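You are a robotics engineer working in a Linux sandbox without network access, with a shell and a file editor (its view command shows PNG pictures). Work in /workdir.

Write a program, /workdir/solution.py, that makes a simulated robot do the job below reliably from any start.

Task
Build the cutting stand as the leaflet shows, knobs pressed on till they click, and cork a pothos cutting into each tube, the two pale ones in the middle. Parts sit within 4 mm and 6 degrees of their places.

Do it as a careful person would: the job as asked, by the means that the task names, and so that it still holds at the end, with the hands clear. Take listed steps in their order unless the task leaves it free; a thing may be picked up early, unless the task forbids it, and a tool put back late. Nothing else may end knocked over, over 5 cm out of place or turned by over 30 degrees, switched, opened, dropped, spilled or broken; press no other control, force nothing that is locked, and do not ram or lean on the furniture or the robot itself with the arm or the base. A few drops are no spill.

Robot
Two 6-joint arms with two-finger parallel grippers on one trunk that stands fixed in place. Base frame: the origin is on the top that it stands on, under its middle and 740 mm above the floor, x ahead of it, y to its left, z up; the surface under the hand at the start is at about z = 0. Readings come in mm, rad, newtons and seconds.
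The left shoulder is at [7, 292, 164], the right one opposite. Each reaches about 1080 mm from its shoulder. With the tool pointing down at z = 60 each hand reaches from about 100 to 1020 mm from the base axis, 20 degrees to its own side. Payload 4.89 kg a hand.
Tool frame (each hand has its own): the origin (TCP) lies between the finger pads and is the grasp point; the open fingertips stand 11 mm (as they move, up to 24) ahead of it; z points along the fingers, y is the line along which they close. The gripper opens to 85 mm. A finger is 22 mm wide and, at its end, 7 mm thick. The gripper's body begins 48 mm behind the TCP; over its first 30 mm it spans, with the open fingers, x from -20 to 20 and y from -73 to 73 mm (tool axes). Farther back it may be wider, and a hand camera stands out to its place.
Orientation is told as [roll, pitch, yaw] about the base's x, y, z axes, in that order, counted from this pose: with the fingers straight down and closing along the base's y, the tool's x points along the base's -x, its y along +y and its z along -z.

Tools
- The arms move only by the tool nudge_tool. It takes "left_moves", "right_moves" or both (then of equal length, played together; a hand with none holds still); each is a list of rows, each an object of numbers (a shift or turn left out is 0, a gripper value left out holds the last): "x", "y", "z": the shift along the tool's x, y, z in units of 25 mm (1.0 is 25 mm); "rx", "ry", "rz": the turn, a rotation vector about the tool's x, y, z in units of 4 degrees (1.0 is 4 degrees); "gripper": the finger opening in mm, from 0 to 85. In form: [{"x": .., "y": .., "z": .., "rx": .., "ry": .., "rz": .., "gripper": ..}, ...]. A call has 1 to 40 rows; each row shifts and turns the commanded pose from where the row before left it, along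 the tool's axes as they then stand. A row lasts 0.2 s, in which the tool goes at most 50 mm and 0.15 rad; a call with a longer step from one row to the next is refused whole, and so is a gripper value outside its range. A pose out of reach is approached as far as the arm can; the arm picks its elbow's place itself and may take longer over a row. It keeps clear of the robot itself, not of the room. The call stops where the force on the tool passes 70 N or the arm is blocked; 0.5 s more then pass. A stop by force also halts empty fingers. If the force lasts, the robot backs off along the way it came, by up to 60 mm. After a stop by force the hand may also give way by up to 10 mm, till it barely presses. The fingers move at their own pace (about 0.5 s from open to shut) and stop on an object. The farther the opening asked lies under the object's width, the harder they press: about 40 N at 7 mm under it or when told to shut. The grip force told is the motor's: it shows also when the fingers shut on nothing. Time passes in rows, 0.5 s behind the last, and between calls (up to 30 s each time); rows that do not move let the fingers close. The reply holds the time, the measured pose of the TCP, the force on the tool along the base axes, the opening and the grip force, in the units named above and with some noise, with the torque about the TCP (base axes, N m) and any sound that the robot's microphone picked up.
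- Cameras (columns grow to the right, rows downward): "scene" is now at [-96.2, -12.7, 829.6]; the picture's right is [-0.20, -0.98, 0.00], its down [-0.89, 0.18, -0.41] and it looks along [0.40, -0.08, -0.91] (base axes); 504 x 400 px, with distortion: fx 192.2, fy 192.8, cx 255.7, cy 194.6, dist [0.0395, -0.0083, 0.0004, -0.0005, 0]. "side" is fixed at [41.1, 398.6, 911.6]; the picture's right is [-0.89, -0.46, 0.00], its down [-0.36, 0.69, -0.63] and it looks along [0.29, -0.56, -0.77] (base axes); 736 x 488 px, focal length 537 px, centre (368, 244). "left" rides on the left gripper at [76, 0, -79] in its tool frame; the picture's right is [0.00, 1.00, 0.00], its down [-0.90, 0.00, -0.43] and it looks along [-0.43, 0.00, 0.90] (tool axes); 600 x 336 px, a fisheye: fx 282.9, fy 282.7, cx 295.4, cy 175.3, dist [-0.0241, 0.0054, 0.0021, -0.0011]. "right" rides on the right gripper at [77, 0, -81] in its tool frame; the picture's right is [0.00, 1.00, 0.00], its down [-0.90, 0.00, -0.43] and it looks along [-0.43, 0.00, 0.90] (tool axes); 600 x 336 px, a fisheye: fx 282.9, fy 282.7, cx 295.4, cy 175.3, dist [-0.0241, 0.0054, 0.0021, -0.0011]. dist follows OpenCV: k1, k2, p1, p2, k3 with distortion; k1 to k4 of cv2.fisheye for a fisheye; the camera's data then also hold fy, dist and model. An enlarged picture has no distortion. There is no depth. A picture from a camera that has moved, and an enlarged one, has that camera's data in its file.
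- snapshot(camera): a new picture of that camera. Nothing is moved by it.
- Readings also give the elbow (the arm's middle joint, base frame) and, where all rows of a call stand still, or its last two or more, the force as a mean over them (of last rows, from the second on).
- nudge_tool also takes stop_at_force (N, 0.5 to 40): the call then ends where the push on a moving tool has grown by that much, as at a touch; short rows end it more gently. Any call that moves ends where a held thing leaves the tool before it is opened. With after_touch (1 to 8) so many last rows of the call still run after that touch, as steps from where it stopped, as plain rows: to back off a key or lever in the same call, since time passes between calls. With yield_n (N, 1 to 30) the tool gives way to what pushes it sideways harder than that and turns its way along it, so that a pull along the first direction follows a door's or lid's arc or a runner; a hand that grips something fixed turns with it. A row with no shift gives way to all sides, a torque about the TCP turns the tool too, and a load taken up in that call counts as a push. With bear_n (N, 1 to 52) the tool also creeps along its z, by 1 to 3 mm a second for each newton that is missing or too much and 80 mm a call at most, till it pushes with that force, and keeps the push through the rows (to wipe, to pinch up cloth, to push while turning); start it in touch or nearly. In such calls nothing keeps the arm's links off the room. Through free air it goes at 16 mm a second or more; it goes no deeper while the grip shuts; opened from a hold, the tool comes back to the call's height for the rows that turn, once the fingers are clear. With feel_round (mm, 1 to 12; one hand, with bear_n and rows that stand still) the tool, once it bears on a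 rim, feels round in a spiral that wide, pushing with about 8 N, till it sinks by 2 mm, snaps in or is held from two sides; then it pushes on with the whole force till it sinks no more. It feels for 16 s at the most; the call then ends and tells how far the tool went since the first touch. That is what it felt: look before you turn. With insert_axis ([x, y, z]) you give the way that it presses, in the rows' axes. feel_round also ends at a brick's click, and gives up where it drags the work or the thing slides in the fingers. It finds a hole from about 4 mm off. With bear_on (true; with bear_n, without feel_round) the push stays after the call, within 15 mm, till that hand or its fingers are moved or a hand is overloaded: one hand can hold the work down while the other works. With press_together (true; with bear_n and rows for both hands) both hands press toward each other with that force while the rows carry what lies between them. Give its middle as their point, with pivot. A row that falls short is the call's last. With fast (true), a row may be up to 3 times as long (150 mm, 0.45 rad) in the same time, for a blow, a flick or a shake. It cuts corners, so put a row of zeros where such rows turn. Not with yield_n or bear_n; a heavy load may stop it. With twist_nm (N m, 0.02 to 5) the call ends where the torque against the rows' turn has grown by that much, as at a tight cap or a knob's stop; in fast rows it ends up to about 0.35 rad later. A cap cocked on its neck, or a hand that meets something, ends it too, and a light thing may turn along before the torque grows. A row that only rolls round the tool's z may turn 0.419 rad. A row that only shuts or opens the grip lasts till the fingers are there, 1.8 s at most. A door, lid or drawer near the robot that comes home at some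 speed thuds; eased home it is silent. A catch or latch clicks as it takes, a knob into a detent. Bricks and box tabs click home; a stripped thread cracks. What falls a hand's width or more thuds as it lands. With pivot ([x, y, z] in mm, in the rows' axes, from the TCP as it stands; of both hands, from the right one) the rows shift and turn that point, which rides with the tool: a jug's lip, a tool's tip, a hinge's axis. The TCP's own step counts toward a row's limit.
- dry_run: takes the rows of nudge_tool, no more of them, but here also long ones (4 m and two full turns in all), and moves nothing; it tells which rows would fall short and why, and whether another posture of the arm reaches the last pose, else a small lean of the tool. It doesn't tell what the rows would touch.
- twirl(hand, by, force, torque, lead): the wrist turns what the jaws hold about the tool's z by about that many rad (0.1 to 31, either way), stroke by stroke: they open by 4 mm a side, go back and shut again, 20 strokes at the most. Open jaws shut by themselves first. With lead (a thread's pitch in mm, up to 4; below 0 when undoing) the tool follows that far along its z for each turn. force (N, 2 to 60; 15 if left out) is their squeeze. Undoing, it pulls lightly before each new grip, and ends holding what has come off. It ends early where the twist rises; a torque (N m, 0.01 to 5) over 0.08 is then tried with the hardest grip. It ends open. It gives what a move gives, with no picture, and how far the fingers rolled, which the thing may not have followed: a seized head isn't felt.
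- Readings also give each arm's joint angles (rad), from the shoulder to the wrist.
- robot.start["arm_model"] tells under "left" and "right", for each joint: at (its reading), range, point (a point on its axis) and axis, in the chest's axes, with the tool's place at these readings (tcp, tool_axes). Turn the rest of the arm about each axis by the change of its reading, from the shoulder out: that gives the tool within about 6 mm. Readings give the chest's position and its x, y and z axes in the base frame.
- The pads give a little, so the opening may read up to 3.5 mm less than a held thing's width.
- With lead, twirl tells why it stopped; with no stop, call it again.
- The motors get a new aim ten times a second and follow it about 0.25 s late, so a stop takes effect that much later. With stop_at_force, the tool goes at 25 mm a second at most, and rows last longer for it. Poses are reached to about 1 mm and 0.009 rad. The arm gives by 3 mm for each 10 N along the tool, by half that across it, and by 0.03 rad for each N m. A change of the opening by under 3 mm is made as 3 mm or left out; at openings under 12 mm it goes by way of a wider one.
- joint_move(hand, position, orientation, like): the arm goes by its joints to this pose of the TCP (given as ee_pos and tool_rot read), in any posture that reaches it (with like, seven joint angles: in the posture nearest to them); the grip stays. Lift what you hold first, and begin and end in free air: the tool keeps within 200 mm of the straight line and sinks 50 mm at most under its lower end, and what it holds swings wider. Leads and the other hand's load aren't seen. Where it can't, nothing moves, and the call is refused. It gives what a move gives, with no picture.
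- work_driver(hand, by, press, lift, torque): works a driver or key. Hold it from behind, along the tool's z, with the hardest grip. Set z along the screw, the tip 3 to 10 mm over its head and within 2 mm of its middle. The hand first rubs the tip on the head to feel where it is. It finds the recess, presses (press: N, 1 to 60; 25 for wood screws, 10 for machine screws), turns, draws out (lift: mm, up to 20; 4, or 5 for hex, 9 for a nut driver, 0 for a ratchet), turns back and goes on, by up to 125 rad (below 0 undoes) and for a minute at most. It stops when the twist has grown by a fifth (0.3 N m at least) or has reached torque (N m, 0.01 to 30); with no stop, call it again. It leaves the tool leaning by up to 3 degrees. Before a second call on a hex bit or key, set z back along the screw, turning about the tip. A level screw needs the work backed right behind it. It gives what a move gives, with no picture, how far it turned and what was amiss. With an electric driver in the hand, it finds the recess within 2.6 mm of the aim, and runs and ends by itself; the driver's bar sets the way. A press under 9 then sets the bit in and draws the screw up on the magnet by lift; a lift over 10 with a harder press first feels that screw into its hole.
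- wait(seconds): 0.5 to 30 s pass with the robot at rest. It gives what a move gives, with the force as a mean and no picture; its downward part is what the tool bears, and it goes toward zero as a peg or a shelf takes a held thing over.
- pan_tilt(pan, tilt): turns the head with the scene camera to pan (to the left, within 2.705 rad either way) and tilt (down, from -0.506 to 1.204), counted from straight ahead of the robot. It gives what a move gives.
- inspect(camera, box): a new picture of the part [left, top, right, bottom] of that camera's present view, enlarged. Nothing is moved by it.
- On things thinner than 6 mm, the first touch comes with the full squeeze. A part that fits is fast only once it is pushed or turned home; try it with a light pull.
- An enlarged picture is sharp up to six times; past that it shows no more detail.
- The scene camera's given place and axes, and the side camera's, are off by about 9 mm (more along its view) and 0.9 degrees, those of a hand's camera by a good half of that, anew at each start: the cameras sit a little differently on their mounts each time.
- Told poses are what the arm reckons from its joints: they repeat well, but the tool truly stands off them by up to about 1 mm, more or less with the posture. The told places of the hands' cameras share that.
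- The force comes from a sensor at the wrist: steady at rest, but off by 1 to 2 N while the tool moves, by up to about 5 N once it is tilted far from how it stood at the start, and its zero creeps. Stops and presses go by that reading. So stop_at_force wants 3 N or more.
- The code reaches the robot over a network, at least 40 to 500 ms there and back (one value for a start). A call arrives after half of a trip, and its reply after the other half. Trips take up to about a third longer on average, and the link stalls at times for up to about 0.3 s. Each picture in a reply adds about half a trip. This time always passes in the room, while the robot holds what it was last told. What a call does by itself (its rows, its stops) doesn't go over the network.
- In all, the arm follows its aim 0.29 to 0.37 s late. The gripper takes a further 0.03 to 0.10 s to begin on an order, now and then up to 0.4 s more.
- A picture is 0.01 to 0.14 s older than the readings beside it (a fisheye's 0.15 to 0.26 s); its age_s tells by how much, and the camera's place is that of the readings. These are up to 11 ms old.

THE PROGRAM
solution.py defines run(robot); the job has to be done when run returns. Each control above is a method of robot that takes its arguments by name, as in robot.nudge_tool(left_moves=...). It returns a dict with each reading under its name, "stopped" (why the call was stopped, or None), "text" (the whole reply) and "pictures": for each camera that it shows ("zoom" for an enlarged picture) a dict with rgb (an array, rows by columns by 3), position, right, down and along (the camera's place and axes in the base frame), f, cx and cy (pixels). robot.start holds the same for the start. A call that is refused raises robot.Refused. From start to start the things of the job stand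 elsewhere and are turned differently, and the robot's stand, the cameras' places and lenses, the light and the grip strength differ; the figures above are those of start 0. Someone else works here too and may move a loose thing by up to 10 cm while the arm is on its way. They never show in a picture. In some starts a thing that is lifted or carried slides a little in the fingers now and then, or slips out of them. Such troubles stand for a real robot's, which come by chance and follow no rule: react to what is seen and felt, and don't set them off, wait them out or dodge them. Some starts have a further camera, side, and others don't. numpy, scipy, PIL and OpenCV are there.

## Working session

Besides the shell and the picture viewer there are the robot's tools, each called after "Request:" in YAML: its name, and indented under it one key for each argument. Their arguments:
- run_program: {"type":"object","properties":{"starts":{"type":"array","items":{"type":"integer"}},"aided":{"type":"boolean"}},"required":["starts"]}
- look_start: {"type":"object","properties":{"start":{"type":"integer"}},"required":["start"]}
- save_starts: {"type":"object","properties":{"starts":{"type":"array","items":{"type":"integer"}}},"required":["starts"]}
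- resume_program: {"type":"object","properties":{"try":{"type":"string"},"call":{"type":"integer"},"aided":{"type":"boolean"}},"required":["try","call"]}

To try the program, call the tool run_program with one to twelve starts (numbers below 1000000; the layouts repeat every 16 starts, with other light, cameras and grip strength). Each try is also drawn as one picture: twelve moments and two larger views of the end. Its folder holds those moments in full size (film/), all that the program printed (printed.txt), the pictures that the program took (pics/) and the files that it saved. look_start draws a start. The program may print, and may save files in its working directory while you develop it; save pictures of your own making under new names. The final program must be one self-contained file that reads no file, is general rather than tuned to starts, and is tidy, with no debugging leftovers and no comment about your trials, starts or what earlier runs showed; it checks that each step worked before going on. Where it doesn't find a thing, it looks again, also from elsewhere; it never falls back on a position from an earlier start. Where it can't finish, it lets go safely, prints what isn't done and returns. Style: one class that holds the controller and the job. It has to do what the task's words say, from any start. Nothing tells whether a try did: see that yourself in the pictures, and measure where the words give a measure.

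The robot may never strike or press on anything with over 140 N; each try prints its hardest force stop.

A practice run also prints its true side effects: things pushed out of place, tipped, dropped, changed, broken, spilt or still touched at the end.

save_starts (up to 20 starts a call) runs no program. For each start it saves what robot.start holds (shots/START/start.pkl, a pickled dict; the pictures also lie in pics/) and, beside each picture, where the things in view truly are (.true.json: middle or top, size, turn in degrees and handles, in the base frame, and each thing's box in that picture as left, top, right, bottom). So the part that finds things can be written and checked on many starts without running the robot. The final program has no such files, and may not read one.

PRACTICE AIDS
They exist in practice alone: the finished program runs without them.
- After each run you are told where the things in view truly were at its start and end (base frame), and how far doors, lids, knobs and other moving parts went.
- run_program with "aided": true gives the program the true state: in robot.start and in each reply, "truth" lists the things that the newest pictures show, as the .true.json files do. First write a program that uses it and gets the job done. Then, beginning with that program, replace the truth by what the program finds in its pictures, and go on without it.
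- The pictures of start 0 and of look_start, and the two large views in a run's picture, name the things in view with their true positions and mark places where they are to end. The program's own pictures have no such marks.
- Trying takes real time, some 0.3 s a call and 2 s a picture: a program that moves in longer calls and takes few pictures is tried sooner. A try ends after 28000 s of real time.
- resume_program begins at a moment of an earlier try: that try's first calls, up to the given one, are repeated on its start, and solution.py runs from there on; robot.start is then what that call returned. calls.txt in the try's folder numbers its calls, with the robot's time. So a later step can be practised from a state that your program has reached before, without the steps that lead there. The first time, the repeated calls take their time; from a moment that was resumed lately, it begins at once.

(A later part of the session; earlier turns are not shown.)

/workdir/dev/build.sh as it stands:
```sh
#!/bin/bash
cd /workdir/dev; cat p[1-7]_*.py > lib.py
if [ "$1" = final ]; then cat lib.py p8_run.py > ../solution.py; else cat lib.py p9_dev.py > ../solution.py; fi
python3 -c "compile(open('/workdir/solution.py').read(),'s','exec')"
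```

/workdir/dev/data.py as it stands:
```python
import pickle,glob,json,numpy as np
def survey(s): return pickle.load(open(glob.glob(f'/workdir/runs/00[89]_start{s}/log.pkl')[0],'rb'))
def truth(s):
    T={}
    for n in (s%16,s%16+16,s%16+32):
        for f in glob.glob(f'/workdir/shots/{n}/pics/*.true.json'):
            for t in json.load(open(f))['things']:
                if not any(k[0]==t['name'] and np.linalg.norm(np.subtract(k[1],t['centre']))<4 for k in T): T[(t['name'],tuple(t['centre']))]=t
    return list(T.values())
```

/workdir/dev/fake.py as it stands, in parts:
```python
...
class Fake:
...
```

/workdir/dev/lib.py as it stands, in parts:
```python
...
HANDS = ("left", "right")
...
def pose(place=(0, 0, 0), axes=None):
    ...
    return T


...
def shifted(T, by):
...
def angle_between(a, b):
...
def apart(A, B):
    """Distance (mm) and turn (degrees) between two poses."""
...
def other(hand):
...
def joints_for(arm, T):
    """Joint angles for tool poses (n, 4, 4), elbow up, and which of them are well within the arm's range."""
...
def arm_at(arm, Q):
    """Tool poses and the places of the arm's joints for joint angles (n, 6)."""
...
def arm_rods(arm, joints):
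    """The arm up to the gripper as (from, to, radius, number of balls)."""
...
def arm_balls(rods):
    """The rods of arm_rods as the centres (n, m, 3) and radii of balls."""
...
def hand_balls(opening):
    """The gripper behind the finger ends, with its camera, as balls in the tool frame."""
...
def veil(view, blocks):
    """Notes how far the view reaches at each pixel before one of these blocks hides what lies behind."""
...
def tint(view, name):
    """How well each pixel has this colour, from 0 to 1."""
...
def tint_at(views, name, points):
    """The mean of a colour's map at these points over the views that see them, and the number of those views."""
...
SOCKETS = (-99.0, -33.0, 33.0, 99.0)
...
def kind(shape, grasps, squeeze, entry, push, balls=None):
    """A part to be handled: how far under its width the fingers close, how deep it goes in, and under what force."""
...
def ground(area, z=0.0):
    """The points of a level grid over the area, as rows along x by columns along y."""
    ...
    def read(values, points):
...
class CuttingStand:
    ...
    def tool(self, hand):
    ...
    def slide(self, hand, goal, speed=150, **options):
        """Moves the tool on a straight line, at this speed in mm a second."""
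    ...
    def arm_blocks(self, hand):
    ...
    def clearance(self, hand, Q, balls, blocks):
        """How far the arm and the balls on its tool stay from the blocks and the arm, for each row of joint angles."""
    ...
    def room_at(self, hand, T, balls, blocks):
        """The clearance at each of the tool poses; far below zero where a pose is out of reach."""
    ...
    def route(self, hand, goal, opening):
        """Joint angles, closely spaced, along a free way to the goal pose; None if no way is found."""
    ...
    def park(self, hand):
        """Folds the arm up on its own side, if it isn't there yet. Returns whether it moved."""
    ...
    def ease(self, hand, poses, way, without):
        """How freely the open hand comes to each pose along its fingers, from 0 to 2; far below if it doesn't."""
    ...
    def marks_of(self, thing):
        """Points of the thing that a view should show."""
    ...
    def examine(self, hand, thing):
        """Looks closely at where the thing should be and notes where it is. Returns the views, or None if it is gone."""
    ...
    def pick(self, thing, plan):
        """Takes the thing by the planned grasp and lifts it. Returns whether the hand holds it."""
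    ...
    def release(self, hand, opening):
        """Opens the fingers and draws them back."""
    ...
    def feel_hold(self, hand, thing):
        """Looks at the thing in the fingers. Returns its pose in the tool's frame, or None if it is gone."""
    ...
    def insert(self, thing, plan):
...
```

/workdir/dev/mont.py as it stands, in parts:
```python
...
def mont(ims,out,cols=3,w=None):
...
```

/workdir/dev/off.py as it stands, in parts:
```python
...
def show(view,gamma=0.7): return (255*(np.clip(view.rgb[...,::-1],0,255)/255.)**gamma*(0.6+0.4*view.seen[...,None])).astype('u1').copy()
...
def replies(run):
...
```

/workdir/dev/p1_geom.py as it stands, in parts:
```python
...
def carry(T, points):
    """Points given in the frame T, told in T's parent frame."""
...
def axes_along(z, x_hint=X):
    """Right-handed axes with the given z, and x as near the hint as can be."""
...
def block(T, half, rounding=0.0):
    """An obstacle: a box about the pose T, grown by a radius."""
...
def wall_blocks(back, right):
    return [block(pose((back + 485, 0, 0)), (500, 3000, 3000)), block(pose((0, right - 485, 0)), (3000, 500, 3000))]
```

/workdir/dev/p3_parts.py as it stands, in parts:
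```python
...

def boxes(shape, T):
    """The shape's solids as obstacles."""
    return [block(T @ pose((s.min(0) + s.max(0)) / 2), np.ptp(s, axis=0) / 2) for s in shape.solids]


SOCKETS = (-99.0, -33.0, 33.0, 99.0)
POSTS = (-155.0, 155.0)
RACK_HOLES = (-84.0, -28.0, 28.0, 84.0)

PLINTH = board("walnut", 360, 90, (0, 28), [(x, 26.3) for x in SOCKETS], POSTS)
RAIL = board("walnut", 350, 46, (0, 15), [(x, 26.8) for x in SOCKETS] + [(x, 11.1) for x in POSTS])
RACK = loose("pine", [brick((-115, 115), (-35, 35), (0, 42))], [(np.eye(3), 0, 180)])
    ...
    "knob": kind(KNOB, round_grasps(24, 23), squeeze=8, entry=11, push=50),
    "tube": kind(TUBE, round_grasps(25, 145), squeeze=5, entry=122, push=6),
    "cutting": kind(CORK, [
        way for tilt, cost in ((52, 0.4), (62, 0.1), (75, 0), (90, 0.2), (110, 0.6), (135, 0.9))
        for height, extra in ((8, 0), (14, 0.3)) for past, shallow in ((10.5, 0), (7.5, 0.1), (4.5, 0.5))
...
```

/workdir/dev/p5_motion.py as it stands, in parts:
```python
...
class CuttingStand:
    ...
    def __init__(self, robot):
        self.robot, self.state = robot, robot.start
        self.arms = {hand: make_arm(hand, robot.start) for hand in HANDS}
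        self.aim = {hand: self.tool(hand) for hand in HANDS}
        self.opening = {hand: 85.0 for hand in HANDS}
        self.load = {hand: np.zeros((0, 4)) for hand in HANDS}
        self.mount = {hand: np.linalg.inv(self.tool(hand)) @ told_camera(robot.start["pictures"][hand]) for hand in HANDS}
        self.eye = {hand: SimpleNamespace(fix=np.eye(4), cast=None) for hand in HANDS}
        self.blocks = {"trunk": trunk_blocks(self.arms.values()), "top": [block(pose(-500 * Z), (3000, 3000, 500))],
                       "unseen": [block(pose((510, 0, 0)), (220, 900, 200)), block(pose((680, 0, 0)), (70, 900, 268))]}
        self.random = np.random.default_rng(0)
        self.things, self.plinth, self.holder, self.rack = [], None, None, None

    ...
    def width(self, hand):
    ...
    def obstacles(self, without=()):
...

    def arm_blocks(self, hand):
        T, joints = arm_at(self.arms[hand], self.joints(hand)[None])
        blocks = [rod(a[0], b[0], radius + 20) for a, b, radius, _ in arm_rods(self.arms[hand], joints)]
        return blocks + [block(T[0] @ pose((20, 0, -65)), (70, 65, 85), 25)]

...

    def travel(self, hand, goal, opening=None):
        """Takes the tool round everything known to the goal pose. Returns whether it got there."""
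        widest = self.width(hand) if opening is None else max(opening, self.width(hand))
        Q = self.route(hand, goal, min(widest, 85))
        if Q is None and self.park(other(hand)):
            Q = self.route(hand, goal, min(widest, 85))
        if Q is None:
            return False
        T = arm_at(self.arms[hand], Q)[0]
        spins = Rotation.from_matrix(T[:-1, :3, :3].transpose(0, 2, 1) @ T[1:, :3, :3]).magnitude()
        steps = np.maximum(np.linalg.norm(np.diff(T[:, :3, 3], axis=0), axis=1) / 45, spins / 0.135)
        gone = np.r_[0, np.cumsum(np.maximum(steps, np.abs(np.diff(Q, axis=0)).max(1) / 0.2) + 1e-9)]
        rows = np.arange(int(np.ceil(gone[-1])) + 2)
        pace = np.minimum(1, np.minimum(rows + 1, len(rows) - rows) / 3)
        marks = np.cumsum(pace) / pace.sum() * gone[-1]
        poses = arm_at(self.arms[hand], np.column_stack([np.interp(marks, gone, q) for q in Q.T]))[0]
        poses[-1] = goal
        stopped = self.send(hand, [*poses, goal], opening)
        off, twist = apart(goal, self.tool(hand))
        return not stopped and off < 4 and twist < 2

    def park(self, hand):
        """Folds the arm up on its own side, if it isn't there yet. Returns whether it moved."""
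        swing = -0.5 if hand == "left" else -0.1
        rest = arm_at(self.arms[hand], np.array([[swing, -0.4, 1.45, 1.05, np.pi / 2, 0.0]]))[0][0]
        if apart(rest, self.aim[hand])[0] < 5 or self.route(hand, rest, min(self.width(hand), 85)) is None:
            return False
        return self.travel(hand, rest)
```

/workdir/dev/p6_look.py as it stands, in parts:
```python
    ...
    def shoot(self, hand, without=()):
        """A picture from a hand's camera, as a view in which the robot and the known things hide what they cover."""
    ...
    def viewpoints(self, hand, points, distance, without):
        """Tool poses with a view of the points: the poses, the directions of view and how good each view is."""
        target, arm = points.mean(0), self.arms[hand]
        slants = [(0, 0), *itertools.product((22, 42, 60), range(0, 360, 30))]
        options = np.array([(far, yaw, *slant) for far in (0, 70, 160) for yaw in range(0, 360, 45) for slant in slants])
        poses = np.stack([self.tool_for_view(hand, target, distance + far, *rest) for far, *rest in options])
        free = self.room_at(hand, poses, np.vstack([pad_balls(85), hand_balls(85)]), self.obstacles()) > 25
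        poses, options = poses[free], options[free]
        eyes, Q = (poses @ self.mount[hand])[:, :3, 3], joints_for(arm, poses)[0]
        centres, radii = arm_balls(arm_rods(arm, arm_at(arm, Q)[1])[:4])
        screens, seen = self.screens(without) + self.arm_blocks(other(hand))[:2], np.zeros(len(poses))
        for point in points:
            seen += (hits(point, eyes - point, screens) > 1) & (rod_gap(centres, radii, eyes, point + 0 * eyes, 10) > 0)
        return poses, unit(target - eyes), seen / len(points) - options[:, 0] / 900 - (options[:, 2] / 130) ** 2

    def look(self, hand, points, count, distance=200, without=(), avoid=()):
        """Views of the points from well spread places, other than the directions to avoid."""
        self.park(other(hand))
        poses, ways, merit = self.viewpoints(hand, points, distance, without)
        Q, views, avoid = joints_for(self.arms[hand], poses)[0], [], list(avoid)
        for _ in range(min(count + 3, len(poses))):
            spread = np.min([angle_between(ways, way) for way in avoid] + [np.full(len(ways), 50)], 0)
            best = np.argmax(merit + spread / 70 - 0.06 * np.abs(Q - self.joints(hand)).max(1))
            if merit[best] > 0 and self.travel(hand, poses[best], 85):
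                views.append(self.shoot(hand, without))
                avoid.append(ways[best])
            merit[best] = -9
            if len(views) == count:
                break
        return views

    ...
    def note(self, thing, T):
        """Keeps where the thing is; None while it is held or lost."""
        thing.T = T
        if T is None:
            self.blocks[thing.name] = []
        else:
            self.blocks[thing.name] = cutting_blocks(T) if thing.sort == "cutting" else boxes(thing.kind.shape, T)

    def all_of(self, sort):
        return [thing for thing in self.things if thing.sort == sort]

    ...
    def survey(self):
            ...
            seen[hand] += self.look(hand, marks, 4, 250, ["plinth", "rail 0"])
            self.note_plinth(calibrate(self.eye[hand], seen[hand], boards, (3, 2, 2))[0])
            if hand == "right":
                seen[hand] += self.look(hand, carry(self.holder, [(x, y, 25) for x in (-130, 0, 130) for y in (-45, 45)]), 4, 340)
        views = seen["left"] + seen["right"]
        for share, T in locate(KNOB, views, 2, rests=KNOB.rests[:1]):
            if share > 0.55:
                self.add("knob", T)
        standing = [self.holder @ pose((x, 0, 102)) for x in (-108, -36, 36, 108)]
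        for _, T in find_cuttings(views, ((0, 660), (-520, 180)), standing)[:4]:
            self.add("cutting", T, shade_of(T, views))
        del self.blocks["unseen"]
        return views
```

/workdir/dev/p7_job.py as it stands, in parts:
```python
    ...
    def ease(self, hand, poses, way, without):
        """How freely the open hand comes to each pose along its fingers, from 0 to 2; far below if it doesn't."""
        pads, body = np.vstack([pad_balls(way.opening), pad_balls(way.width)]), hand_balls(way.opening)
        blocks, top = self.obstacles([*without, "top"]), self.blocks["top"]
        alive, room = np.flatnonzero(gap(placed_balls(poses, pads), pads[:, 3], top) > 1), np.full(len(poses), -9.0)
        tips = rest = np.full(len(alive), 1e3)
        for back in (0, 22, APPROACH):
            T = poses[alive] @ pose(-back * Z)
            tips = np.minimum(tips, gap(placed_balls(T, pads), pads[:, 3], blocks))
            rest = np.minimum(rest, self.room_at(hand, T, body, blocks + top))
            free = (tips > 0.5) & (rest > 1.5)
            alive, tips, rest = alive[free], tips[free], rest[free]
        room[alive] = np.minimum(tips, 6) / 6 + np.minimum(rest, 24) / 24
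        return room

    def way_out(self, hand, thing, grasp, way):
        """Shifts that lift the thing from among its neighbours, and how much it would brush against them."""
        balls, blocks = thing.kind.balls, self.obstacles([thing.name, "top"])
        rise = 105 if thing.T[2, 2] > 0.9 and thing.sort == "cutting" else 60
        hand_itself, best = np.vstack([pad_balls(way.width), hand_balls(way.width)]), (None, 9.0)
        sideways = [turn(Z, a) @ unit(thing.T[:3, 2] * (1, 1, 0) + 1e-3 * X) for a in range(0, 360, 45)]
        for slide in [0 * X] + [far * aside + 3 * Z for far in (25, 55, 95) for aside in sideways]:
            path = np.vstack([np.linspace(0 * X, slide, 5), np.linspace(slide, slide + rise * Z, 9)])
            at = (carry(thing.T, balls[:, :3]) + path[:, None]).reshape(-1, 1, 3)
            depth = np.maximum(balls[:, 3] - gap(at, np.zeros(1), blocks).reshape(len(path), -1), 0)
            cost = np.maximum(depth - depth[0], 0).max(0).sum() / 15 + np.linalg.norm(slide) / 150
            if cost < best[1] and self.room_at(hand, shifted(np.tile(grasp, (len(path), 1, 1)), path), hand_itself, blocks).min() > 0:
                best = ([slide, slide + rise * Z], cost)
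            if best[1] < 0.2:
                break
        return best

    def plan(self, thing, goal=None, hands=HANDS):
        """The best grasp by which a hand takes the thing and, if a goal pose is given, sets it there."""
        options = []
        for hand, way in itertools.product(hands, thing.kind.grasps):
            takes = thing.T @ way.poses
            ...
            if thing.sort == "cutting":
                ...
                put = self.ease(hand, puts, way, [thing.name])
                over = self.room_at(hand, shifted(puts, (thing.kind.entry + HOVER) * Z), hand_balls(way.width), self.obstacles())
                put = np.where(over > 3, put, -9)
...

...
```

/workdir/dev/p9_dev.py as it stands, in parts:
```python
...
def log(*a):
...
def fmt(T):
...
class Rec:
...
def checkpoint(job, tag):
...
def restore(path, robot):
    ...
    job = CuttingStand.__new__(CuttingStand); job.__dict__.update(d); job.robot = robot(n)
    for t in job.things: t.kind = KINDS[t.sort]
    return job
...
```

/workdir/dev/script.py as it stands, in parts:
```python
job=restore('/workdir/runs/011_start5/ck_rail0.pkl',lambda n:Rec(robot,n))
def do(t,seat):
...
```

```bash
cd /workdir/dev; python3 - <<'EOF'
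exec(open('/workdir/dev/off.py').read())
job=restore('/workdir/runs/011_start5/ck_rail0.pkl',lambda n:None)
t=job.all_of('knob')[0]
print([ (n,r[1],r[3]['stopped']) for n,*_ in [(0,)] for r in replies('012')])
from fake import Fake
f=Fake(5); f.st=dict(job.state); job.robot=f
print(job.park('left'),fmt(job.aim['left']),fmt(job.aim['right']))
poses,ways,merit=job.viewpoints('right',job.marks_of(t),190,[t.name])
print(len(poses),np.sort(merit)[-5:])
o=np.argsort(-merit)[:5]
for k in o:
    T=poses[k]; Q=joints_for(job.arms['right'],T[None])[0]
    print(fmt(T),job.clearance('right',Q,hand_balls(85),job.arm_blocks('left')),job.route('right',T,85) is not None)
EOF
```

```text
[(0, 'nudge_tool', None), (0, 'nudge_tool', None)]
False (365.9 431.4 512.0|z 0.00 0.01 -1.00|yaw -151.4) (346.6 -314.2 508.5|z 0.00 0.00 -1.00|yaw 174.3)
240 [0.97136095 0.97136095 0.97136095 0.97136095 0.97136095]
(214.1 252.7 98.1|z -0.30 0.06 -0.95|yaw -130.3) [-41.81736127] False
(164.9 251.7 97.7|z 0.31 0.06 -0.95|yaw -49.8) [-82.48028748] False
(189.3 261.7 101.7|z 0.00 -0.06 -1.00|yaw -90.0) [-68.30926886] False
(194.0 267.8 101.3|z -0.01 -0.12 -0.99|yaw -43.6) [-54.9467875] False
(181.7 255.5 101.2|z 0.12 0.02 -0.99|yaw -46.5) [-74.37540779] False
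```

```bash
cd /workdir/dev; python3 - <<'EOF'
s=open('p5_motion.py').read()
s=s.replace('''    def arm_blocks(self, hand):
        T, joints = arm_at(self.arms[hand], self.joints(hand)[None])
''','''    def obstacles_for(self, hand, without=()):
        """What a hand has to keep clear of while the other arm is at rest."""
        return self.obstacles(without) + self.arm_blocks(other(hand), self.rest[other(hand)])

    def arm_blocks(self, hand, Q):
        T, joints = arm_at(self.arms[hand], Q[None])
''').replace("self.arm_blocks(other(hand))","self.arm_blocks(other(hand), self.joints(other(hand)))")
s=s.replace('''        self.random =''','''        self.rest = {hand: np.array([swing, -0.4, 1.45, 1.05, np.pi / 2, 0]) for hand, swing in zip(HANDS, (-0.5, -0.1))}
        self.random =''')
s=s.replace('''    def travel(self, hand, goal, opening=None):
        """Takes the tool round everything known to the goal pose. Returns whether it got there."""
        widest = self.width(hand) if opening is None else max(opening, self.width(hand))
        Q = self.route(hand, goal, min(widest, 85))
        if Q is None and self.park(other(hand)):
            Q = self.route(hand, goal, min(widest, 85))
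''','''    def travel(self, hand, goal, opening=None, alone=True):
        """Takes the tool round everything known to the goal pose. Returns whether it got there."""
        if alone:
            self.park(other(hand))
        Q = self.route(hand, goal, min(max(opening or 0, self.width(hand)), 85))
''')
a=s.index('    def park(')
s=s[:a]+'''    def park(self, hand):
        """Folds the arm up on its own side, if it isn't there yet."""
        rest = arm_at(self.arms[hand], self.rest[hand][None])[0][0]
        return apart(rest, self.aim[hand])[0] < 5 or self.travel(hand, rest, alone=False)

'''
open('p5_motion.py','w').write(s)
s=open('p6_look.py').read()
s=s.replace("hand_balls(85)]), self.obstacles()) > 25","hand_balls(85)]), self.obstacles_for(hand)) > 25").replace("self.arm_blocks(other(hand))[:2]","self.arm_blocks(other(hand), self.rest[other(hand)])[:2]").replace("        self.park(other(hand))\n        poses, ways","        poses, ways").replace("            self.park(other(hand))\n","")
open('p6_look.py','w').write(s)
s=open('p7_job.py').read()
s=s.replace('self.obstacles([*without, "top"])','self.obstacles_for(hand, [*without, "top"])').replace('self.obstacles([thing.name, "top"])','self.obstacles_for(hand, [thing.name, "top"])').replace("hand_balls(way.width), self.obstacles())","hand_balls(way.width), self.obstacles_for(hand))")
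open('p7_job.py','w').write(s)
s=open('p9_dev.py').read()
s=s.replace("    for t in job.things: t.kind","    job.__dict__.setdefault('rest', {hand: np.array([swing, -0.4, 1.45, 1.05, np.pi / 2, 0]) for hand, swing in zip(HANDS, (-0.5, -0.1))})\n    for t in job.things: t.kind")
open('p9_dev.py','w').write(s)
EOF
./build.sh
```

```text
(no output)
```

Request:
resume_program:
  try: "011_start5"
  call: 110

```text
start 5: the program ran to its end; ended at 464 s after 108 calls; force stops 0; side effects: none; picture: runs/013_start5/film.png
truly, at the start (base frame, mm): stand plinth middle [359.0, 38.0, 14.0], turned -92.0 degrees; wooden upright middle [457.0, 126.0, 9.0], turned 78.0 degrees; wooden upright middle [468.0, -29.0, 9.0], turned -83.0 degrees; tube rail middle [252.0, 51.0, 8.0], turned -86.0 degrees; glass tube middle [339.0, 330.0, 79.0], turned 95.0 degrees; glass tube middle [395.0, 333.0, 79.0], turned 92.0 degrees; glass tube middle [451.0, 335.0, 79.0], turned 92.0 degrees; glass tube middle [507.0, 338.0, 79.0], turned 92.0 degrees; dark pothos cutting middle [11.0, -146.0, 14.0], turned -74.0 degrees; pale pothos cutting middle [247.0, -229.0, 101.0], turned 168.0 degrees; pale pothos cutting middle [430.0, -387.0, 12.0], turned -166.0 degrees; dark pothos cutting middle [170.0, 20.0, 14.0], turned 29.0 degrees; brass knob middle [191.0, 260.0, 12.0], turned -50.0 degrees; brass knob middle [36.0, 123.0, 12.0], turned 33.0 degrees; board stack leaflet middle [628.0, 610.0, 133.0], turned -90.0 degrees; cutting holder middle [287.0, -237.0, 51.0], turned -101.0 degrees
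truly, at the end (base frame, mm): stand plinth middle [359.0, 38.0, 14.0], turned -92.0 degrees; wooden upright middle [365.0, 193.0, 76.0], turned 88.0 degrees; wooden upright middle [353.0, -117.0, 76.0], turned -92.0 degrees; tube rail middle [359.0, 38.0, 121.0], turned -92.0 degrees; glass tube middle [355.0, -62.0, 83.0], turned 46.0 degrees; glass tube middle [356.0, 5.0, 83.0], turned 43.0 degrees; glass tube middle [360.0, 70.0, 83.0], turned 118.0 degrees; glass tube middle [362.0, 136.0, 83.0], turned 58.0 degrees; dark pothos cutting middle [11.0, -146.0, 14.0], turned -74.0 degrees; pale pothos cutting middle [247.0, -229.0, 101.0], turned 168.0 degrees; pale pothos cutting middle [430.0, -387.0, 12.0], turned -166.0 degrees; dark pothos cutting middle [170.0, 20.0, 14.0], turned 29.0 degrees; brass knob middle [353.0, -117.0, 140.0], turned -113.0 degrees; brass knob middle [365.0, 192.0, 141.0], turned 82.0 degrees; tube holder middle [423.0, 334.0, 21.0], turned -88.0 degrees; cutting stand leaflet middle [608.0, -23.0, 133.0], turned -90.0 degrees
```

```bash
cd /workdir/dev; cat ../runs/013_start5/log.txt | cut -c1-250; ls ../runs/013_start5/pics | grep png | tr '\n' ' '
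```

```text
  examine knob 7 (190.6 260.1 0.0|z 0.00 0.00 1.00|yaw -16.6) 0.91 [ 0.7 95.5]
knob 7 left take (189.2 255.3 31.6|z 0.10 0.33 -0.94|yaw -106.6)
   #117 l 10 {'stop_at_force': 10} [188.8, 255.0, 31.8] F [-0.4, 0.4, 0.0] w 46.4 0.1 
   #118 l 1 {} [188.6, 255.0, 31.7] F [-0.4, 0.5, 0.1] w 24.2 37.3 
  hold knob 7 1.0 [-11.51  -0.41  14.95] [-0.   -1.66 -0.  ]
  hold knob 7 0.88 [-10.57  -0.54  13.91] [ 0.   -0.58  0.  ]
   #125 l 9 {'stop_at_force': 8} [346.7, -119.7, 161.3] F [1.0, 1.1, 1.0] w 24.2 37.2 stopped in row 9 (left hand): FORCE
  left to go 1.7
   #126 l 16 {'stop_at_force': 15} [347.0, -120.3, 160.2] F [0.8, 0.6, 1.2] w 24.2 37.1 heard: snap / stopped in row 11 (left hand): FORCE
  after push 15 0.6
   #127 l 15 {'stop_at_force': 25} [346.7, -119.5, 156.5] F [0.2, 2.0, 22.7] w 24.2 37.3 
  after push 25 -3.1
   #128 l 11 {'stop_at_force': 40} [347.0, -119.2, 154.5] F [-1.4, 3.7, 43.0] w 23.8 37.1 
  after push 40 -5.1
   #130 l 1 {} [346.8, -119.0, 154.5] F [-0.5, 1.2, 0.0] w 45.6 0.1 
CHECKPOINT knob7 call 132 t 285.3
  examine knob 8 (35.5 122.3 0.0|z 0.00 0.00 1.00|yaw -9.2) 0.96 [ 0.9 71.3]
knob 8 left take (35.5 122.3 29.0|z 0.00 0.00 -1.00|yaw -144.2)
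   #139 l 10 {'stop_at_force': 10} [36.3, 123.5, 28.3] F [-0.8, 0.4, 0.5] w 46.4 0.0 
   #140 l 1 {} [36.2, 123.7, 28.3] F [-0.7, 0.4, 0.0] w 24.2 37.4 
  hold knob 8 1.0 [-6.21 -0.54  6.02] [  0.  -11.2  -0. ]
  hold knob 8 0.73 [-12.08  -0.19  10.98] [  0.   -12.83   0.  ]
   #147 l 9 {'stop_at_force': 8} [365.9, 192.7, 158.0] F [-0.9, 0.5, 1.5] w 24.2 37.0 stopped in row 9 (left hand): FORCE
  left to go 1.0
   #148 l 16 {'stop_at_force': 15} [365.8, 192.7, 157.9] F [-1.2, 0.1, 1.9] w 24.2 37.9 stopped in row 9 (left hand): FORCE
  after push 15 0.9
   #149 l 15 {'stop_at_force': 25} [365.9, 192.0, 152.5] F [-3.7, 2.6, 25.7] w 23.8 36.2 
  after push 25 -4.5
   #150 l 10 {'stop_at_force': 40} [365.9, 192.1, 152.3] F [-5.1, 4.3, 45.9] w 23.8 35.8 
  after push 40 -4.7
   #152 l 1 {} [366.0, 192.1, 152.7] F [0.3, 0.0, -0.3] w 46.4 0.1 heard: snap
CHECKPOINT knob8 call 154 t 330.4
tube 1 left take (339.0 331.2 157.0|z 0.00 0.00 -1.00|yaw -177.6)
   #157 l 10 {'stop_at_force': 10} [338.4, 331.3, 156.6] F [0.1, 0.3, -0.2] w 46.4 0.0 
   #158 l 1 {} [338.3, 331.2, 157.0] F [0.1, 0.4, 0.2] w 25.0 22.3 
   #165 l 26 {'stop_at_force': 8} [356.2, -62.1, 160.8] F [-0.6, 0.8, 0.4] w 25.0 22.6 stopped in row 26 (left hand): FORCE
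  left to go 1.8
   #166 l 16 {'stop_at_force': 8} [355.7, -62.2, 160.8] F [0.2, 0.7, -0.1] w 25.0 22.1 stopped in row 6 (left hand): FORCE
  after push 8 1.8
   #168 l 1 {} [355.7, -61.6, 160.6] F [0.0, 0.6, 0.1] w 47.2 0.1 
CHECKPOINT tube1 call 170 t 363.3
tube 2 left take (394.9 333.6 157.0|z 0.00 0.00 -1.00|yaw -177.6)
   #173 l 10 {'stop_at_force': 10} [395.1, 334.5, 157.6] F [-0.4, 0.0, 0.4] w 47.2 0.0 
   #174 l 1 {} [395.2, 334.5, 157.8] F [0.0, -0.3, 2.8] w 25.0 22.6 
   #181 l 26 {'stop_at_force': 8} [357.1, 4.7, 161.8] F [-0.1, -0.7, 0.9] w 25.0 22.3 stopped in row 26 (left hand): FORCE
  left to go 2.8
   #182 l 17 {'stop_at_force': 8} [357.3, 4.9, 161.8] F [-0.6, -1.0, 0.3] w 25.0 22.2 stopped in row 6 (left hand): FORCE
  after push 8 2.8
   #184 l 1 {} [357.3, 5.0, 161.8] F [-0.7, -0.2, -0.2] w 47.2 0.0 
CHECKPOINT tube2 call 186 t 395.6
tube 3 left take (450.9 336.0 157.0|z 0.00 0.00 -1.00|yaw 17.4)
   #189 l 10 {'stop_at_force': 10} [450.8, 336.0, 156.6] F [-0.1, -0.3, 0.3] w 47.2 0.1 
   #190 l 1 {} [450.7, 336.0, 156.9] F [-0.4, 0.0, 0.7] w 24.2 22.2 
   #197 l 26 {'stop_at_force': 8} [359.8, 70.0, 160.7] F [0.0, 0.0, 0.4] w 24.2 22.4 stopped in row 26 (left hand): FORCE
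  left to go 1.7
   #198 l 16 {'stop_at_force': 8} [359.9, 69.9, 160.7] F [-0.3, -0.1, 0.5] w 24.2 22.5 stopped in row 6 (left hand): FORCE
  after push 8 1.7
   #200 l 1 {} [359.9, 69.9, 160.7] F [-0.3, -0.1, 0.0] w 47.6 0.0 
CHECKPOINT tube3 call 202 t 427.5
tube 4 left take (506.8 338.4 157.0|z 0.00 0.00 -1.00|yaw -87.6)
   #205 l 10 {'stop_at_force': 10} [505.8, 339.0, 156.5] F [0.1, 0.4, 0.3] w 47.6 0.2 
   #206 l 1 {} [505.8, 339.0, 156.7] F [-0.1, 0.4, 0.3] w 25.0 22.4 
   #213 l 26 {'stop_at_force': 8} [361.9, 137.1, 160.4] F [0.7, 0.6, 0.7] w 25.0 21.8 stopped in row 26 (left hand): FORCE
  left to go 1.4
   #214 l 16 {'stop_at_force': 8} [362.8, 136.7, 160.5] F [0.8, 0.2, 0.6] w 25.0 22.8 stopped in row 5 (left hand): FORCE
  after push 8 1.5
   #216 l 1 {} [361.5, 136.8, 160.6] F [0.0, -0.4, 0.2] w 47.2 0.0 
CHECKPOINT tube4 call 218 t 463.0
real 271
141_zoom.png 143_zoom.png 145_zoom.png 148_zoom.png 151_zoom.png 153_zoom.png 155_zoom.png 162_zoom.png 166_zoom.png 168_zoom.png 170_zoom.png 173_zoom.png 176_zoom.png 178_zoom.png 180_zoom.png 187_zoom.png 190_zoom.png 193_zoom.png 196_zoom.png 198_zoom.png 200_zoom.png 205_zoom.png 208_zoom.png 210_zoom.png 213_zoom.png 216_zoom.png 218_zoom.png 222_zoom.png 225_zoom.png 228_zoom.png 231_zoom.png 233_zoom.png 235_zoom.png 239_zoom.png 243_zoom.png 245_zoom.png 248_zoom.png 250_zoom.png 253_zoom.png 257_zoom.png 260_zoom.png 
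```

```bash
cd /workdir/runs/013_start5/pics; python3 /workdir/dev/mont.py /workdir/v/a.png 4 390 145_zoom.png 148_zoom.png 155_zoom.png 166_zoom.png 173_zoom.png 180_zoom.png 187_zoom.png 190_zoom.png 193_zoom.png 198_zoom.png 200_zoom.png 260_zoom.png
```

```text
(no output)
```

View /workdir/v/a.png

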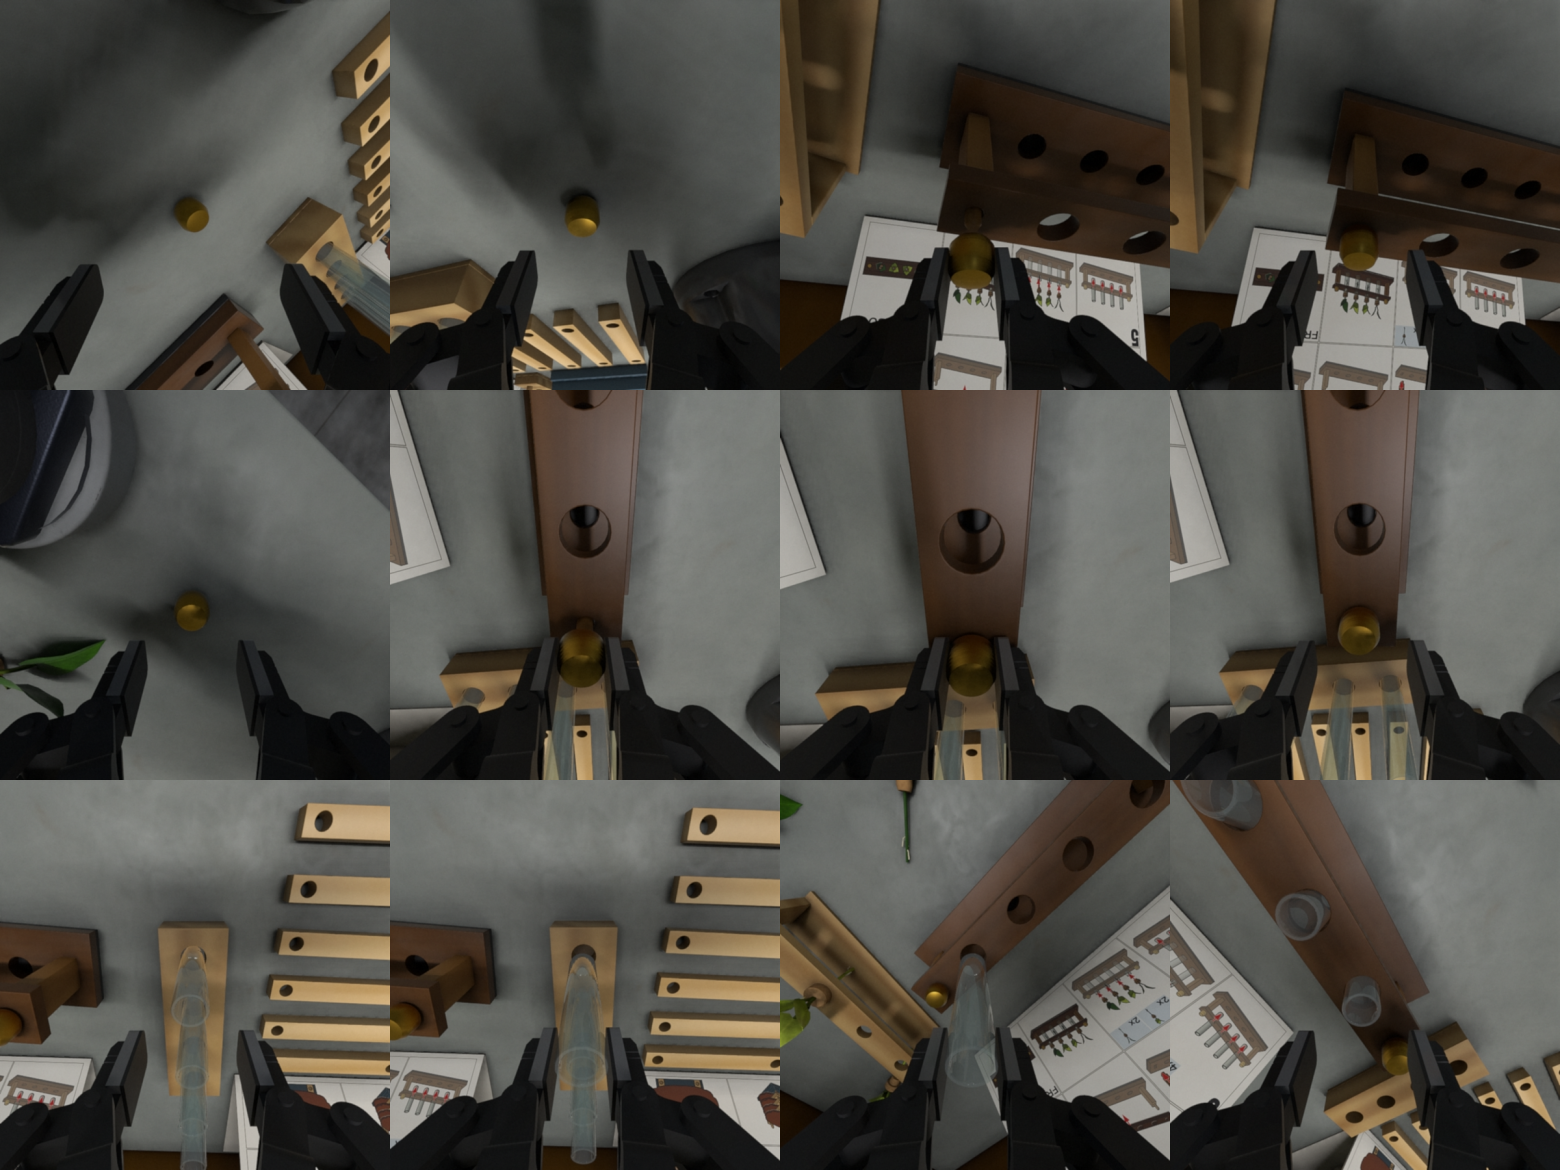

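```bash
cd /workdir
cd dev; python3 - <<'EOF'
exec(open('/workdir/dev/off.py').read())
job=restore('/workdir/runs/013_start5/ck_tube4.pkl',lambda n:None)
for t in job.all_of('cutting'):
    for h in HANDS:
        r={}
        for w in t.kind.grasps:
            tilt=round(angle_between(w.poses[0][:3,2],-Z)); k=(tilt,'c' if w.poses[0][2,0]<0 else 'f')
            r[k]=max(r.get(k,-9),job.ease(h,t.T@w.poses,w,[t.name]).max())
        print(t.name,h,' '.join(f'{k[0]}{k[1]}:{v:.1f}' for k,v in r.items() if v>-5))
for x in SOCKETS:
    for h in HANDS:
        r={}
        for w in t.kind.grasps[::12]+t.kind.grasps[2::12]:
            tilt=round(angle_between(w.poses[0][:3,2],-Z)); k=(tilt,'c' if w.poses[0][2,0]<0 else 'f')
            puts=job.plinth@pose((x,0,155))@w.poses
            e=job.ease(h,puts,w,[t.name]); over=job.room_at(h,shifted(puts,102*Z),hand_balls(27),job.obstacles_for(h))
            r[k]=max(r.get(k,-9),np.where(over>3,e,-9).max())
        print(x,h,' '.join(f'{k[0]}{k[1]}:{v:.1f}' for k,v in r.items() if v>-5))
EOF
```

```text
cutting 9 left 90c:1.6 90f:2.0
cutting 9 right 90c:1.6 90f:2.0
cutting 10 left 62f:2.0 75f:2.0 90c:1.7 90f:2.0 110c:2.0 110f:2.0
cutting 10 right 62c:1.5 62f:1.5 75c:2.0 75f:2.0 90c:2.0 90f:2.0 110c:1.7 110f:1.7
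cutting 11 left 52c:1.6 52f:1.6 62c:1.4 62f:1.4 110c:1.4 110f:1.4
cutting 11 right 52c:2.0 52f:2.0 62c:1.5 62f:1.5 75c:1.5 75f:1.5 135c:1.1 135f:1.7
cutting 12 left 52c:1.8 52f:1.9 62f:1.4
cutting 12 right 52c:2.0 52f:2.0 62c:1.8 62f:1.8 75c:1.5 75f:1.3
-99.0 left 52c:1.3 62c:1.3 75c:0.9 52f:1.3 62f:1.3 75f:0.9
-99.0 right 52c:1.3 62c:1.3 75c:1.0 52f:1.3 62f:1.3 75f:1.0
-33.0 left 52c:1.3 62c:1.3 75c:1.2 52f:1.3 62f:1.3 75f:1.2
-33.0 right 52c:1.3 62c:1.3 75c:0.9 52f:1.3 62f:1.3 75f:0.9
33.0 left 52c:1.3 62c:1.3 75c:1.3 52f:1.3 62f:1.3 75f:1.2
33.0 right 52c:1.3 62c:1.3 75c:0.9 52f:1.3 62f:1.3 75f:0.8
99.0 left 52c:1.3 62c:1.3 75c:1.1 52f:1.3 62f:1.3 75f:1.1
99.0 right 52c:1.3 62c:1.3 75c:0.8 52f:1.3 62f:1.3 75f:0.8
```

```bash
cd /workdir/dev; python3 - <<'EOF'
exec(open('/workdir/dev/off.py').read())
job=restore('/workdir/runs/013_start5/ck_tube4.pkl',lambda n:None)
print([b[0][:2,3] for b in job.blocks['walls']])
V=pickle.load(open('/workdir/runs/010_start5/views.pkl','rb'))
A=V[:5]+V[9:15]
for v in A: veil(v,[])
b,c=tint_at(A,'skirting',ground(((100, 900), (-850, -300))))
mont([(255*b).astype('u1'),(40*c).astype('u1')]+[cv2.resize(x,(267,267)) for v in A[5:7] for x in (show(v),(255*tint(v,'skirting')).astype('u1'))],'/workdir/v/a.png',6)
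EOF
```

```text
[array([1224.,    0.]), array([    0., -1074.])]
```

View /workdir/v/a.png

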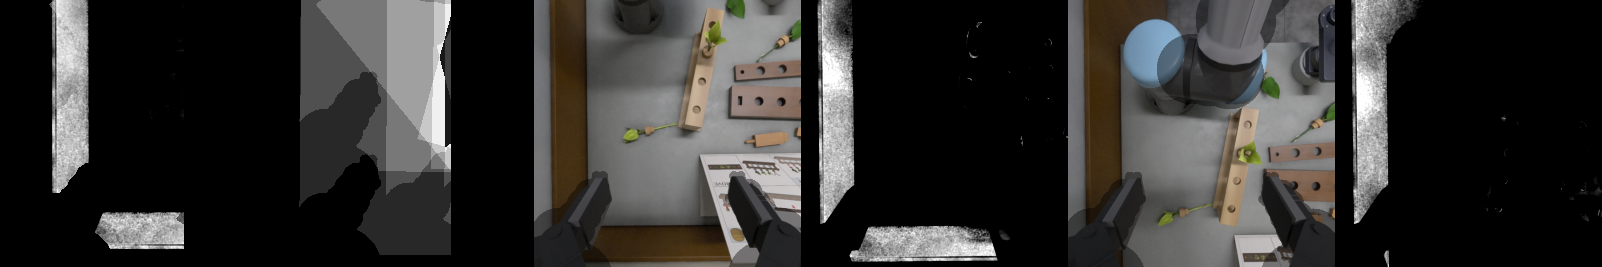

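```bash
cd /workdir/dev; python3 - <<'EOF'
exec(open('/workdir/dev/off.py').read())
job=restore('/workdir/runs/013_start5/ck_tube4.pkl',lambda n:None)
t=job.all_of('cutting')[0]
w=[w for w in t.kind.grasps if round(angle_between(w.poses[0][:3,2],-Z))==75][8]
P=t.T@w.poses; k=np.argmin(P[:,2,2]); print(fmt(P[k]))
for back in (0,50):
    T=P[k:k+1]@pose(-back*Z); Q,ok=joints_for(job.arms['right'],T); print(np.round(Q,2),ok)
    print({n:round(job.clearance('right',Q,hand_balls(49),b)[0]) for n,b in job.blocks.items() if job.clearance('right',Q,hand_balls(49),b)[0]<40})
    print(np.round(arm_balls(arm_rods(job.arms['right'],arm_at(job.arms['right'],Q)[1]))[0][0,-14:]))
print(vars(job.arms['right']))
EOF
```

```text
(438.3 -396.7 32.3|z -0.06 0.16 -0.99|yaw 103.2)
[[-0.39  0.06  2.41  2.35  1.45  0.94]] [ True]
{'walls': -14, 'holder': 36, 'cutting 9': 26}
[[ 312. -515.  282.]
 [ 304. -536.  282.]
 [ 318. -501.  282.]
 [ 332. -467.  282.]
 [ 346. -432.  282.]
 [ 360. -398.  282.]
 [ 344. -391.  284.]
 [ 380. -406.  280.]
 [ 416. -420.  275.]
 [ 452. -435.  271.]
 [ 453. -438.  289.]
 [ 452. -433.  258.]
 [ 450. -428.  227.]
 [ 448. -423.  197.]]
[[-0.4  -0.05  2.34  2.17  1.45  0.93]] [ True]
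{'walls': -19}
[[ 314. -521.  332.]
 [ 305. -541.  332.]
 [ 320. -507.  332.]
 [ 335. -473.  332.]
 [ 349. -438.  332.]
 [ 364. -404.  332.]
 [ 347. -397.  334.]
 [ 383. -412.  329.]
 [ 419. -428.  325.]
 [ 455. -443.  320.]
 [ 456. -446.  338.]
 [ 454. -441.  307.]
 [ 453. -436.  277.]
 [ 451. -431.  246.]]
{'sign': 1, 'base': array([  60.1, -420.2,  164. ]), 'limits': array([[-2.96706,  2.96706],
       [-1.65806,  1.95477],
       [ 0.03491,  2.86234],
       [-1.15192,  4.76475],
       [-2.96706,  2.96706],
       [-3.05433,  3.05433]]), 'upper': np.float64(425.07849816084286), 'fore': np.float64(392.0056377145615), 'side': np.float64(134.023), 'wrist': np.float64(99.96809999999999), 'tool': np.float64(242.04034)}
```

```bash
cd /workdir/dev; python3 - <<'EOF'
s=open('p1_geom.py').read()
s=s.replace("back + 485","back + 497").replace("right - 485","right - 497")
open('p1_geom.py','w').write(s)
s=open('p3_parts.py').read()
a=s.index('def boxes'); b=s.index('SOCKETS =')
s=s[:a]+'''def boxes(shape, T):
    """The shape's solids as obstacles."""
    blocks = []
    for solid in shape.solids:
        half = np.ptp(solid, axis=0) / 2
        rounding = 0.7 * half.min() * (len(solid) > 8)
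        blocks.append(block(T @ pose(solid.min(0) + half), half - rounding, rounding))
    return blocks


'''+s[b:]
s=s.replace("(75, 0), (90, 0.2), (110, 0.6), (135, 0.9))","(72, 0), (80, 0.1), (90, 0.2), (110, 0.6), (135, 0.9))").replace("entry=122","entry=118")
open('p3_parts.py','w').write(s)
s=open('p6_look.py').read()
s=s.replace('''        thing.T = T
        if T is None:''','''        if T is not None and thing.sort == "cutting":
            T = self.in_holder(T) if self.in_holder(T) is not None else pose(T[:3, 3], axes_along(T[:3, 2], Z))
        thing.T = T
        if T is None:''').replace('''    def all_of(''','''    def in_holder(self, T):
        """The pose of a cutting that stands in a hole of the holder, if T is near one."""
        for x in HOLDER_HOLES:
            if np.linalg.norm(T[:3, 3] - carry(self.holder, (x, 0, 102))) < 26 and T[2, 2] > 0.9:
                return self.holder @ pose((x, 0, 102))
        return None

    def all_of(''').replace("for x in (-108, -36, 36, 108)]","for x in HOLDER_HOLES]")
open('p6_look.py','w').write(s)
s=open('p3_parts.py').read()
s=s.replace("RACK_HOLES = (-84.0, -28.0, 28.0, 84.0)\n","RACK_HOLES = (-84.0, -28.0, 28.0, 84.0)\nHOLDER_HOLES = (-108.0, -36.0, 36.0, 108.0)\n")
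open('p3_parts.py','w').write(s)
EOF
./build.sh; cat > script.py <<'EOF'
job=restore('/workdir/runs/013_start5/ck_tube4.pkl',lambda n:Rec(robot,n))
job.blocks['walls']=wall_blocks(739,-589)
for u,x in zip(job.all_of('tube'),SOCKETS): job.note(u,job.plinth@pose((x,0,10)))
for u in job.things: job.note(u,u.T)
def do(t,seat):
    goal=job.plinth@pose(seat)
    plan=job.plan(t,goal)
    if plan is None: log('no plan',t.name); return
    job.examine(plan.hand,t); plan=job.plan(t,goal,[plan.hand])
    log(t.name,plan.hand,'take',fmt(plan.take),plan.lift)
    if not job.pick(t,plan): log('pick failed'); return
    job.feel_hold(plan.hand,t)
    put=job.insert(t,plan)
    for f in (12,20,30):
        job.slide(plan.hand,shifted(put,-10*Z),5,stop_at_force=f)
        log('  after push',f,round(job.tool(plan.hand)[2,3]-put[2,3],1))
        job.shoot(plan.hand)
    job.release(plan.hand,plan.way.opening)
    job.shoot(plan.hand)
    checkpoint(job,t.name.replace(' ',''))
C=job.all_of('cutting')
for k,x in ((1,-99),(3,-33),(2,99),(0,33)): do(C[k],(x,0,155))
EOF
```

```text
(no output)
```

Request:
resume_program:
  try: "013_start5"
  call: 218

```text
start 5: the program ran to its end; ended at 630 s after 45 calls; force stops 0; side effects: cs cutting0 broken; cs cutting3 broken; picture: runs/014_start5/film.png
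truly, at the start (base frame, mm): stand plinth middle [359.0, 38.0, 14.0], turned -92.0 degrees; wooden upright middle [457.0, 126.0, 9.0], turned 78.0 degrees; wooden upright middle [468.0, -29.0, 9.0], turned -83.0 degrees; tube rail middle [252.0, 51.0, 8.0], turned -86.0 degrees; glass tube middle [339.0, 330.0, 79.0], turned 95.0 degrees; glass tube middle [395.0, 333.0, 79.0], turned 92.0 degrees; glass tube middle [451.0, 335.0, 79.0], turned 92.0 degrees; glass tube middle [507.0, 338.0, 79.0], turned 92.0 degrees; dark pothos cutting middle [11.0, -146.0, 14.0], turned -74.0 degrees; pale pothos cutting middle [247.0, -229.0, 101.0], turned 168.0 degrees; pale pothos cutting middle [430.0, -387.0, 12.0], turned -166.0 degrees; dark pothos cutting middle [170.0, 20.0, 14.0], turned 29.0 degrees; brass knob middle [191.0, 260.0, 12.0], turned -50.0 degrees; brass knob middle [36.0, 123.0, 12.0], turned 33.0 degrees; board stack leaflet middle [628.0, 610.0, 133.0], turned -90.0 degrees; cutting holder middle [287.0, -237.0, 51.0], turned -101.0 degrees
truly, at the end (base frame, mm): stand plinth middle [359.0, 38.0, 14.0], turned -92.0 degrees; wooden upright middle [365.0, 193.0, 76.0], turned 88.0 degrees; wooden upright middle [353.0, -117.0, 76.0], turned -92.0 degrees; tube rail middle [359.0, 38.0, 121.0], turned -92.0 degrees; glass tube middle [355.0, -62.0, 83.0], turned 46.0 degrees; glass tube middle [356.0, 5.0, 83.0], turned 43.0 degrees; glass tube middle [360.0, 70.0, 83.0], turned 118.0 degrees; glass tube middle [362.0, 136.0, 83.0], turned 58.0 degrees; dark pothos cutting middle [11.0, -148.0, 14.0], turned -75.0 degrees; pale pothos cutting middle [246.0, -229.0, 101.0], turned 167.0 degrees; pale pothos cutting middle [423.0, -389.0,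 9.0], turned -162.0 degrees; dark pothos cutting middle [169.0, 19.0, 14.0], turned 29.0 degrees; brass knob middle [353.0, -117.0, 140.0], turned -113.0 degrees; brass knob middle [365.0, 192.0, 141.0], turned 82.0 degrees; cutting holder middle [287.0, -237.0, 51.0], turned -101.0 degrees; cutting stand leaflet middle [608.0, -23.0, 133.0], turned -90.0 degrees
```

```bash
cd /workdir/dev; cat ../runs/014_start5/log.txt | cut -c1-250; ls ../runs/014_start5/pics | grep png | tr '\n' ' '
```

```text
  examine cutting 10 (173.1 16.3 13.6|z -0.60 0.79 0.10|yaw -53.2) 0.86 [0.5 0.7]
cutting 10 right take (165.8 33.6 33.2|z -0.06 -0.32 -0.94|yaw -47.9) [array([0., 0., 0.]), array([ 0.,  0., 60.])]
   #228 r 10 {'stop_at_force': 10} [166.7, 32.3, 32.5] F [0.0, 1.1, 0.9] w 49.1 0.2 
   #229 r 1 {} [166.6, 32.3, 32.7] F [-0.2, 0.7, 1.0] w 21.4 2.5 stopped in row 1 (right hand): the held thing left the tool; the commanded pose is now the measured one
   #230 r 1 {} [166.6, 32.3, 32.7] F [0.2, 1.0, 0.9] w 49.5 0.0 
pick failed
  examine cutting 12 (250.8 -230.5 99.3|z 0.01 -0.01 1.00|yaw 168.6) 0.49 [2.9 0.5]
cutting 12 right take (254.2 -217.4 123.7|z -0.18 -0.87 -0.47|yaw 78.6) [array([-38.89087293, -38.89087293,   3.        ]), array([-38.89087293, -38.89087293, 108.        ])]
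   #240 r 10 {'stop_at_force': 10} [253.7, -217.2, 123.6] F [0.5, 2.4, 1.7] w 49.1 0.0 
   #241 r 1 {} [253.7, -217.1, 123.8] F [0.7, 2.2, 2.3] w 21.1 8.3 
   #242 r 1 {} [253.7, -217.1, 123.7] F [0.8, 2.5, 1.8] w 49.5 0.1 
pick failed
  examine cutting 11 (4.5 -150.5 10.3|z 0.93 0.37 -0.10|yaw 21.4) 0.87 [ 3.5 12. ]
cutting 11 right take (19.1 -144.7 27.2|z -0.37 -0.15 -0.92|yaw -158.4) [array([23.24083551,  9.21214226,  3.        ]), array([23.24083551,  9.21214226, 63.        ])]
   #248 r 10 {'stop_at_force': 10} [18.9, -145.0, 26.5] F [0.7, 1.3, 0.1] w 49.1 0.1 
   #249 r 1 {} [19.1, -144.8, 27.2] F [0.8, 1.1, -0.1] w 21.8 3.0 stopped in row 1 (right hand): the held thing left the tool; the commanded pose is now the measured one
   #250 r 1 {} [19.1, -144.8, 27.2] F [0.5, 1.3, 0.0] w 49.1 0.1 
pick failed
  examine cutting 9 (435.5 -386.4 13.2|z 0.23 -0.97 0.11|yaw 103.5) 0.89 [0.9 0.9]
cutting 9 right take (434.9 -402.0 30.5|z 0.23 0.13 -0.96|yaw 106.0) [array([0., 0., 0.]), array([ 0.,  0., 60.])]
   #260 r 10 {'stop_at_force': 10} [434.9, -401.5, 30.4] F [0.5, -1.5, -0.2] w 49.1 0.1 
   #261 r 1 {} [435.0, -401.5, 30.7] F [-0.1, -1.5, 0.0] w 20.7 8.3 
   #262 r 1 {} [435.0, -401.4, 30.6] F [0.4, -1.3, -0.1] w 49.1 0.0 
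pick failed
real 171
261_zoom.png 265_zoom.png 267_zoom.png 269_zoom.png 271_zoom.png 278_zoom.png 280_zoom.png 282_zoom.png 284_zoom.png 291_zoom.png 294_zoom.png 300_zoom.png 302_zoom.png 305_zoom.png 307_zoom.png 
```

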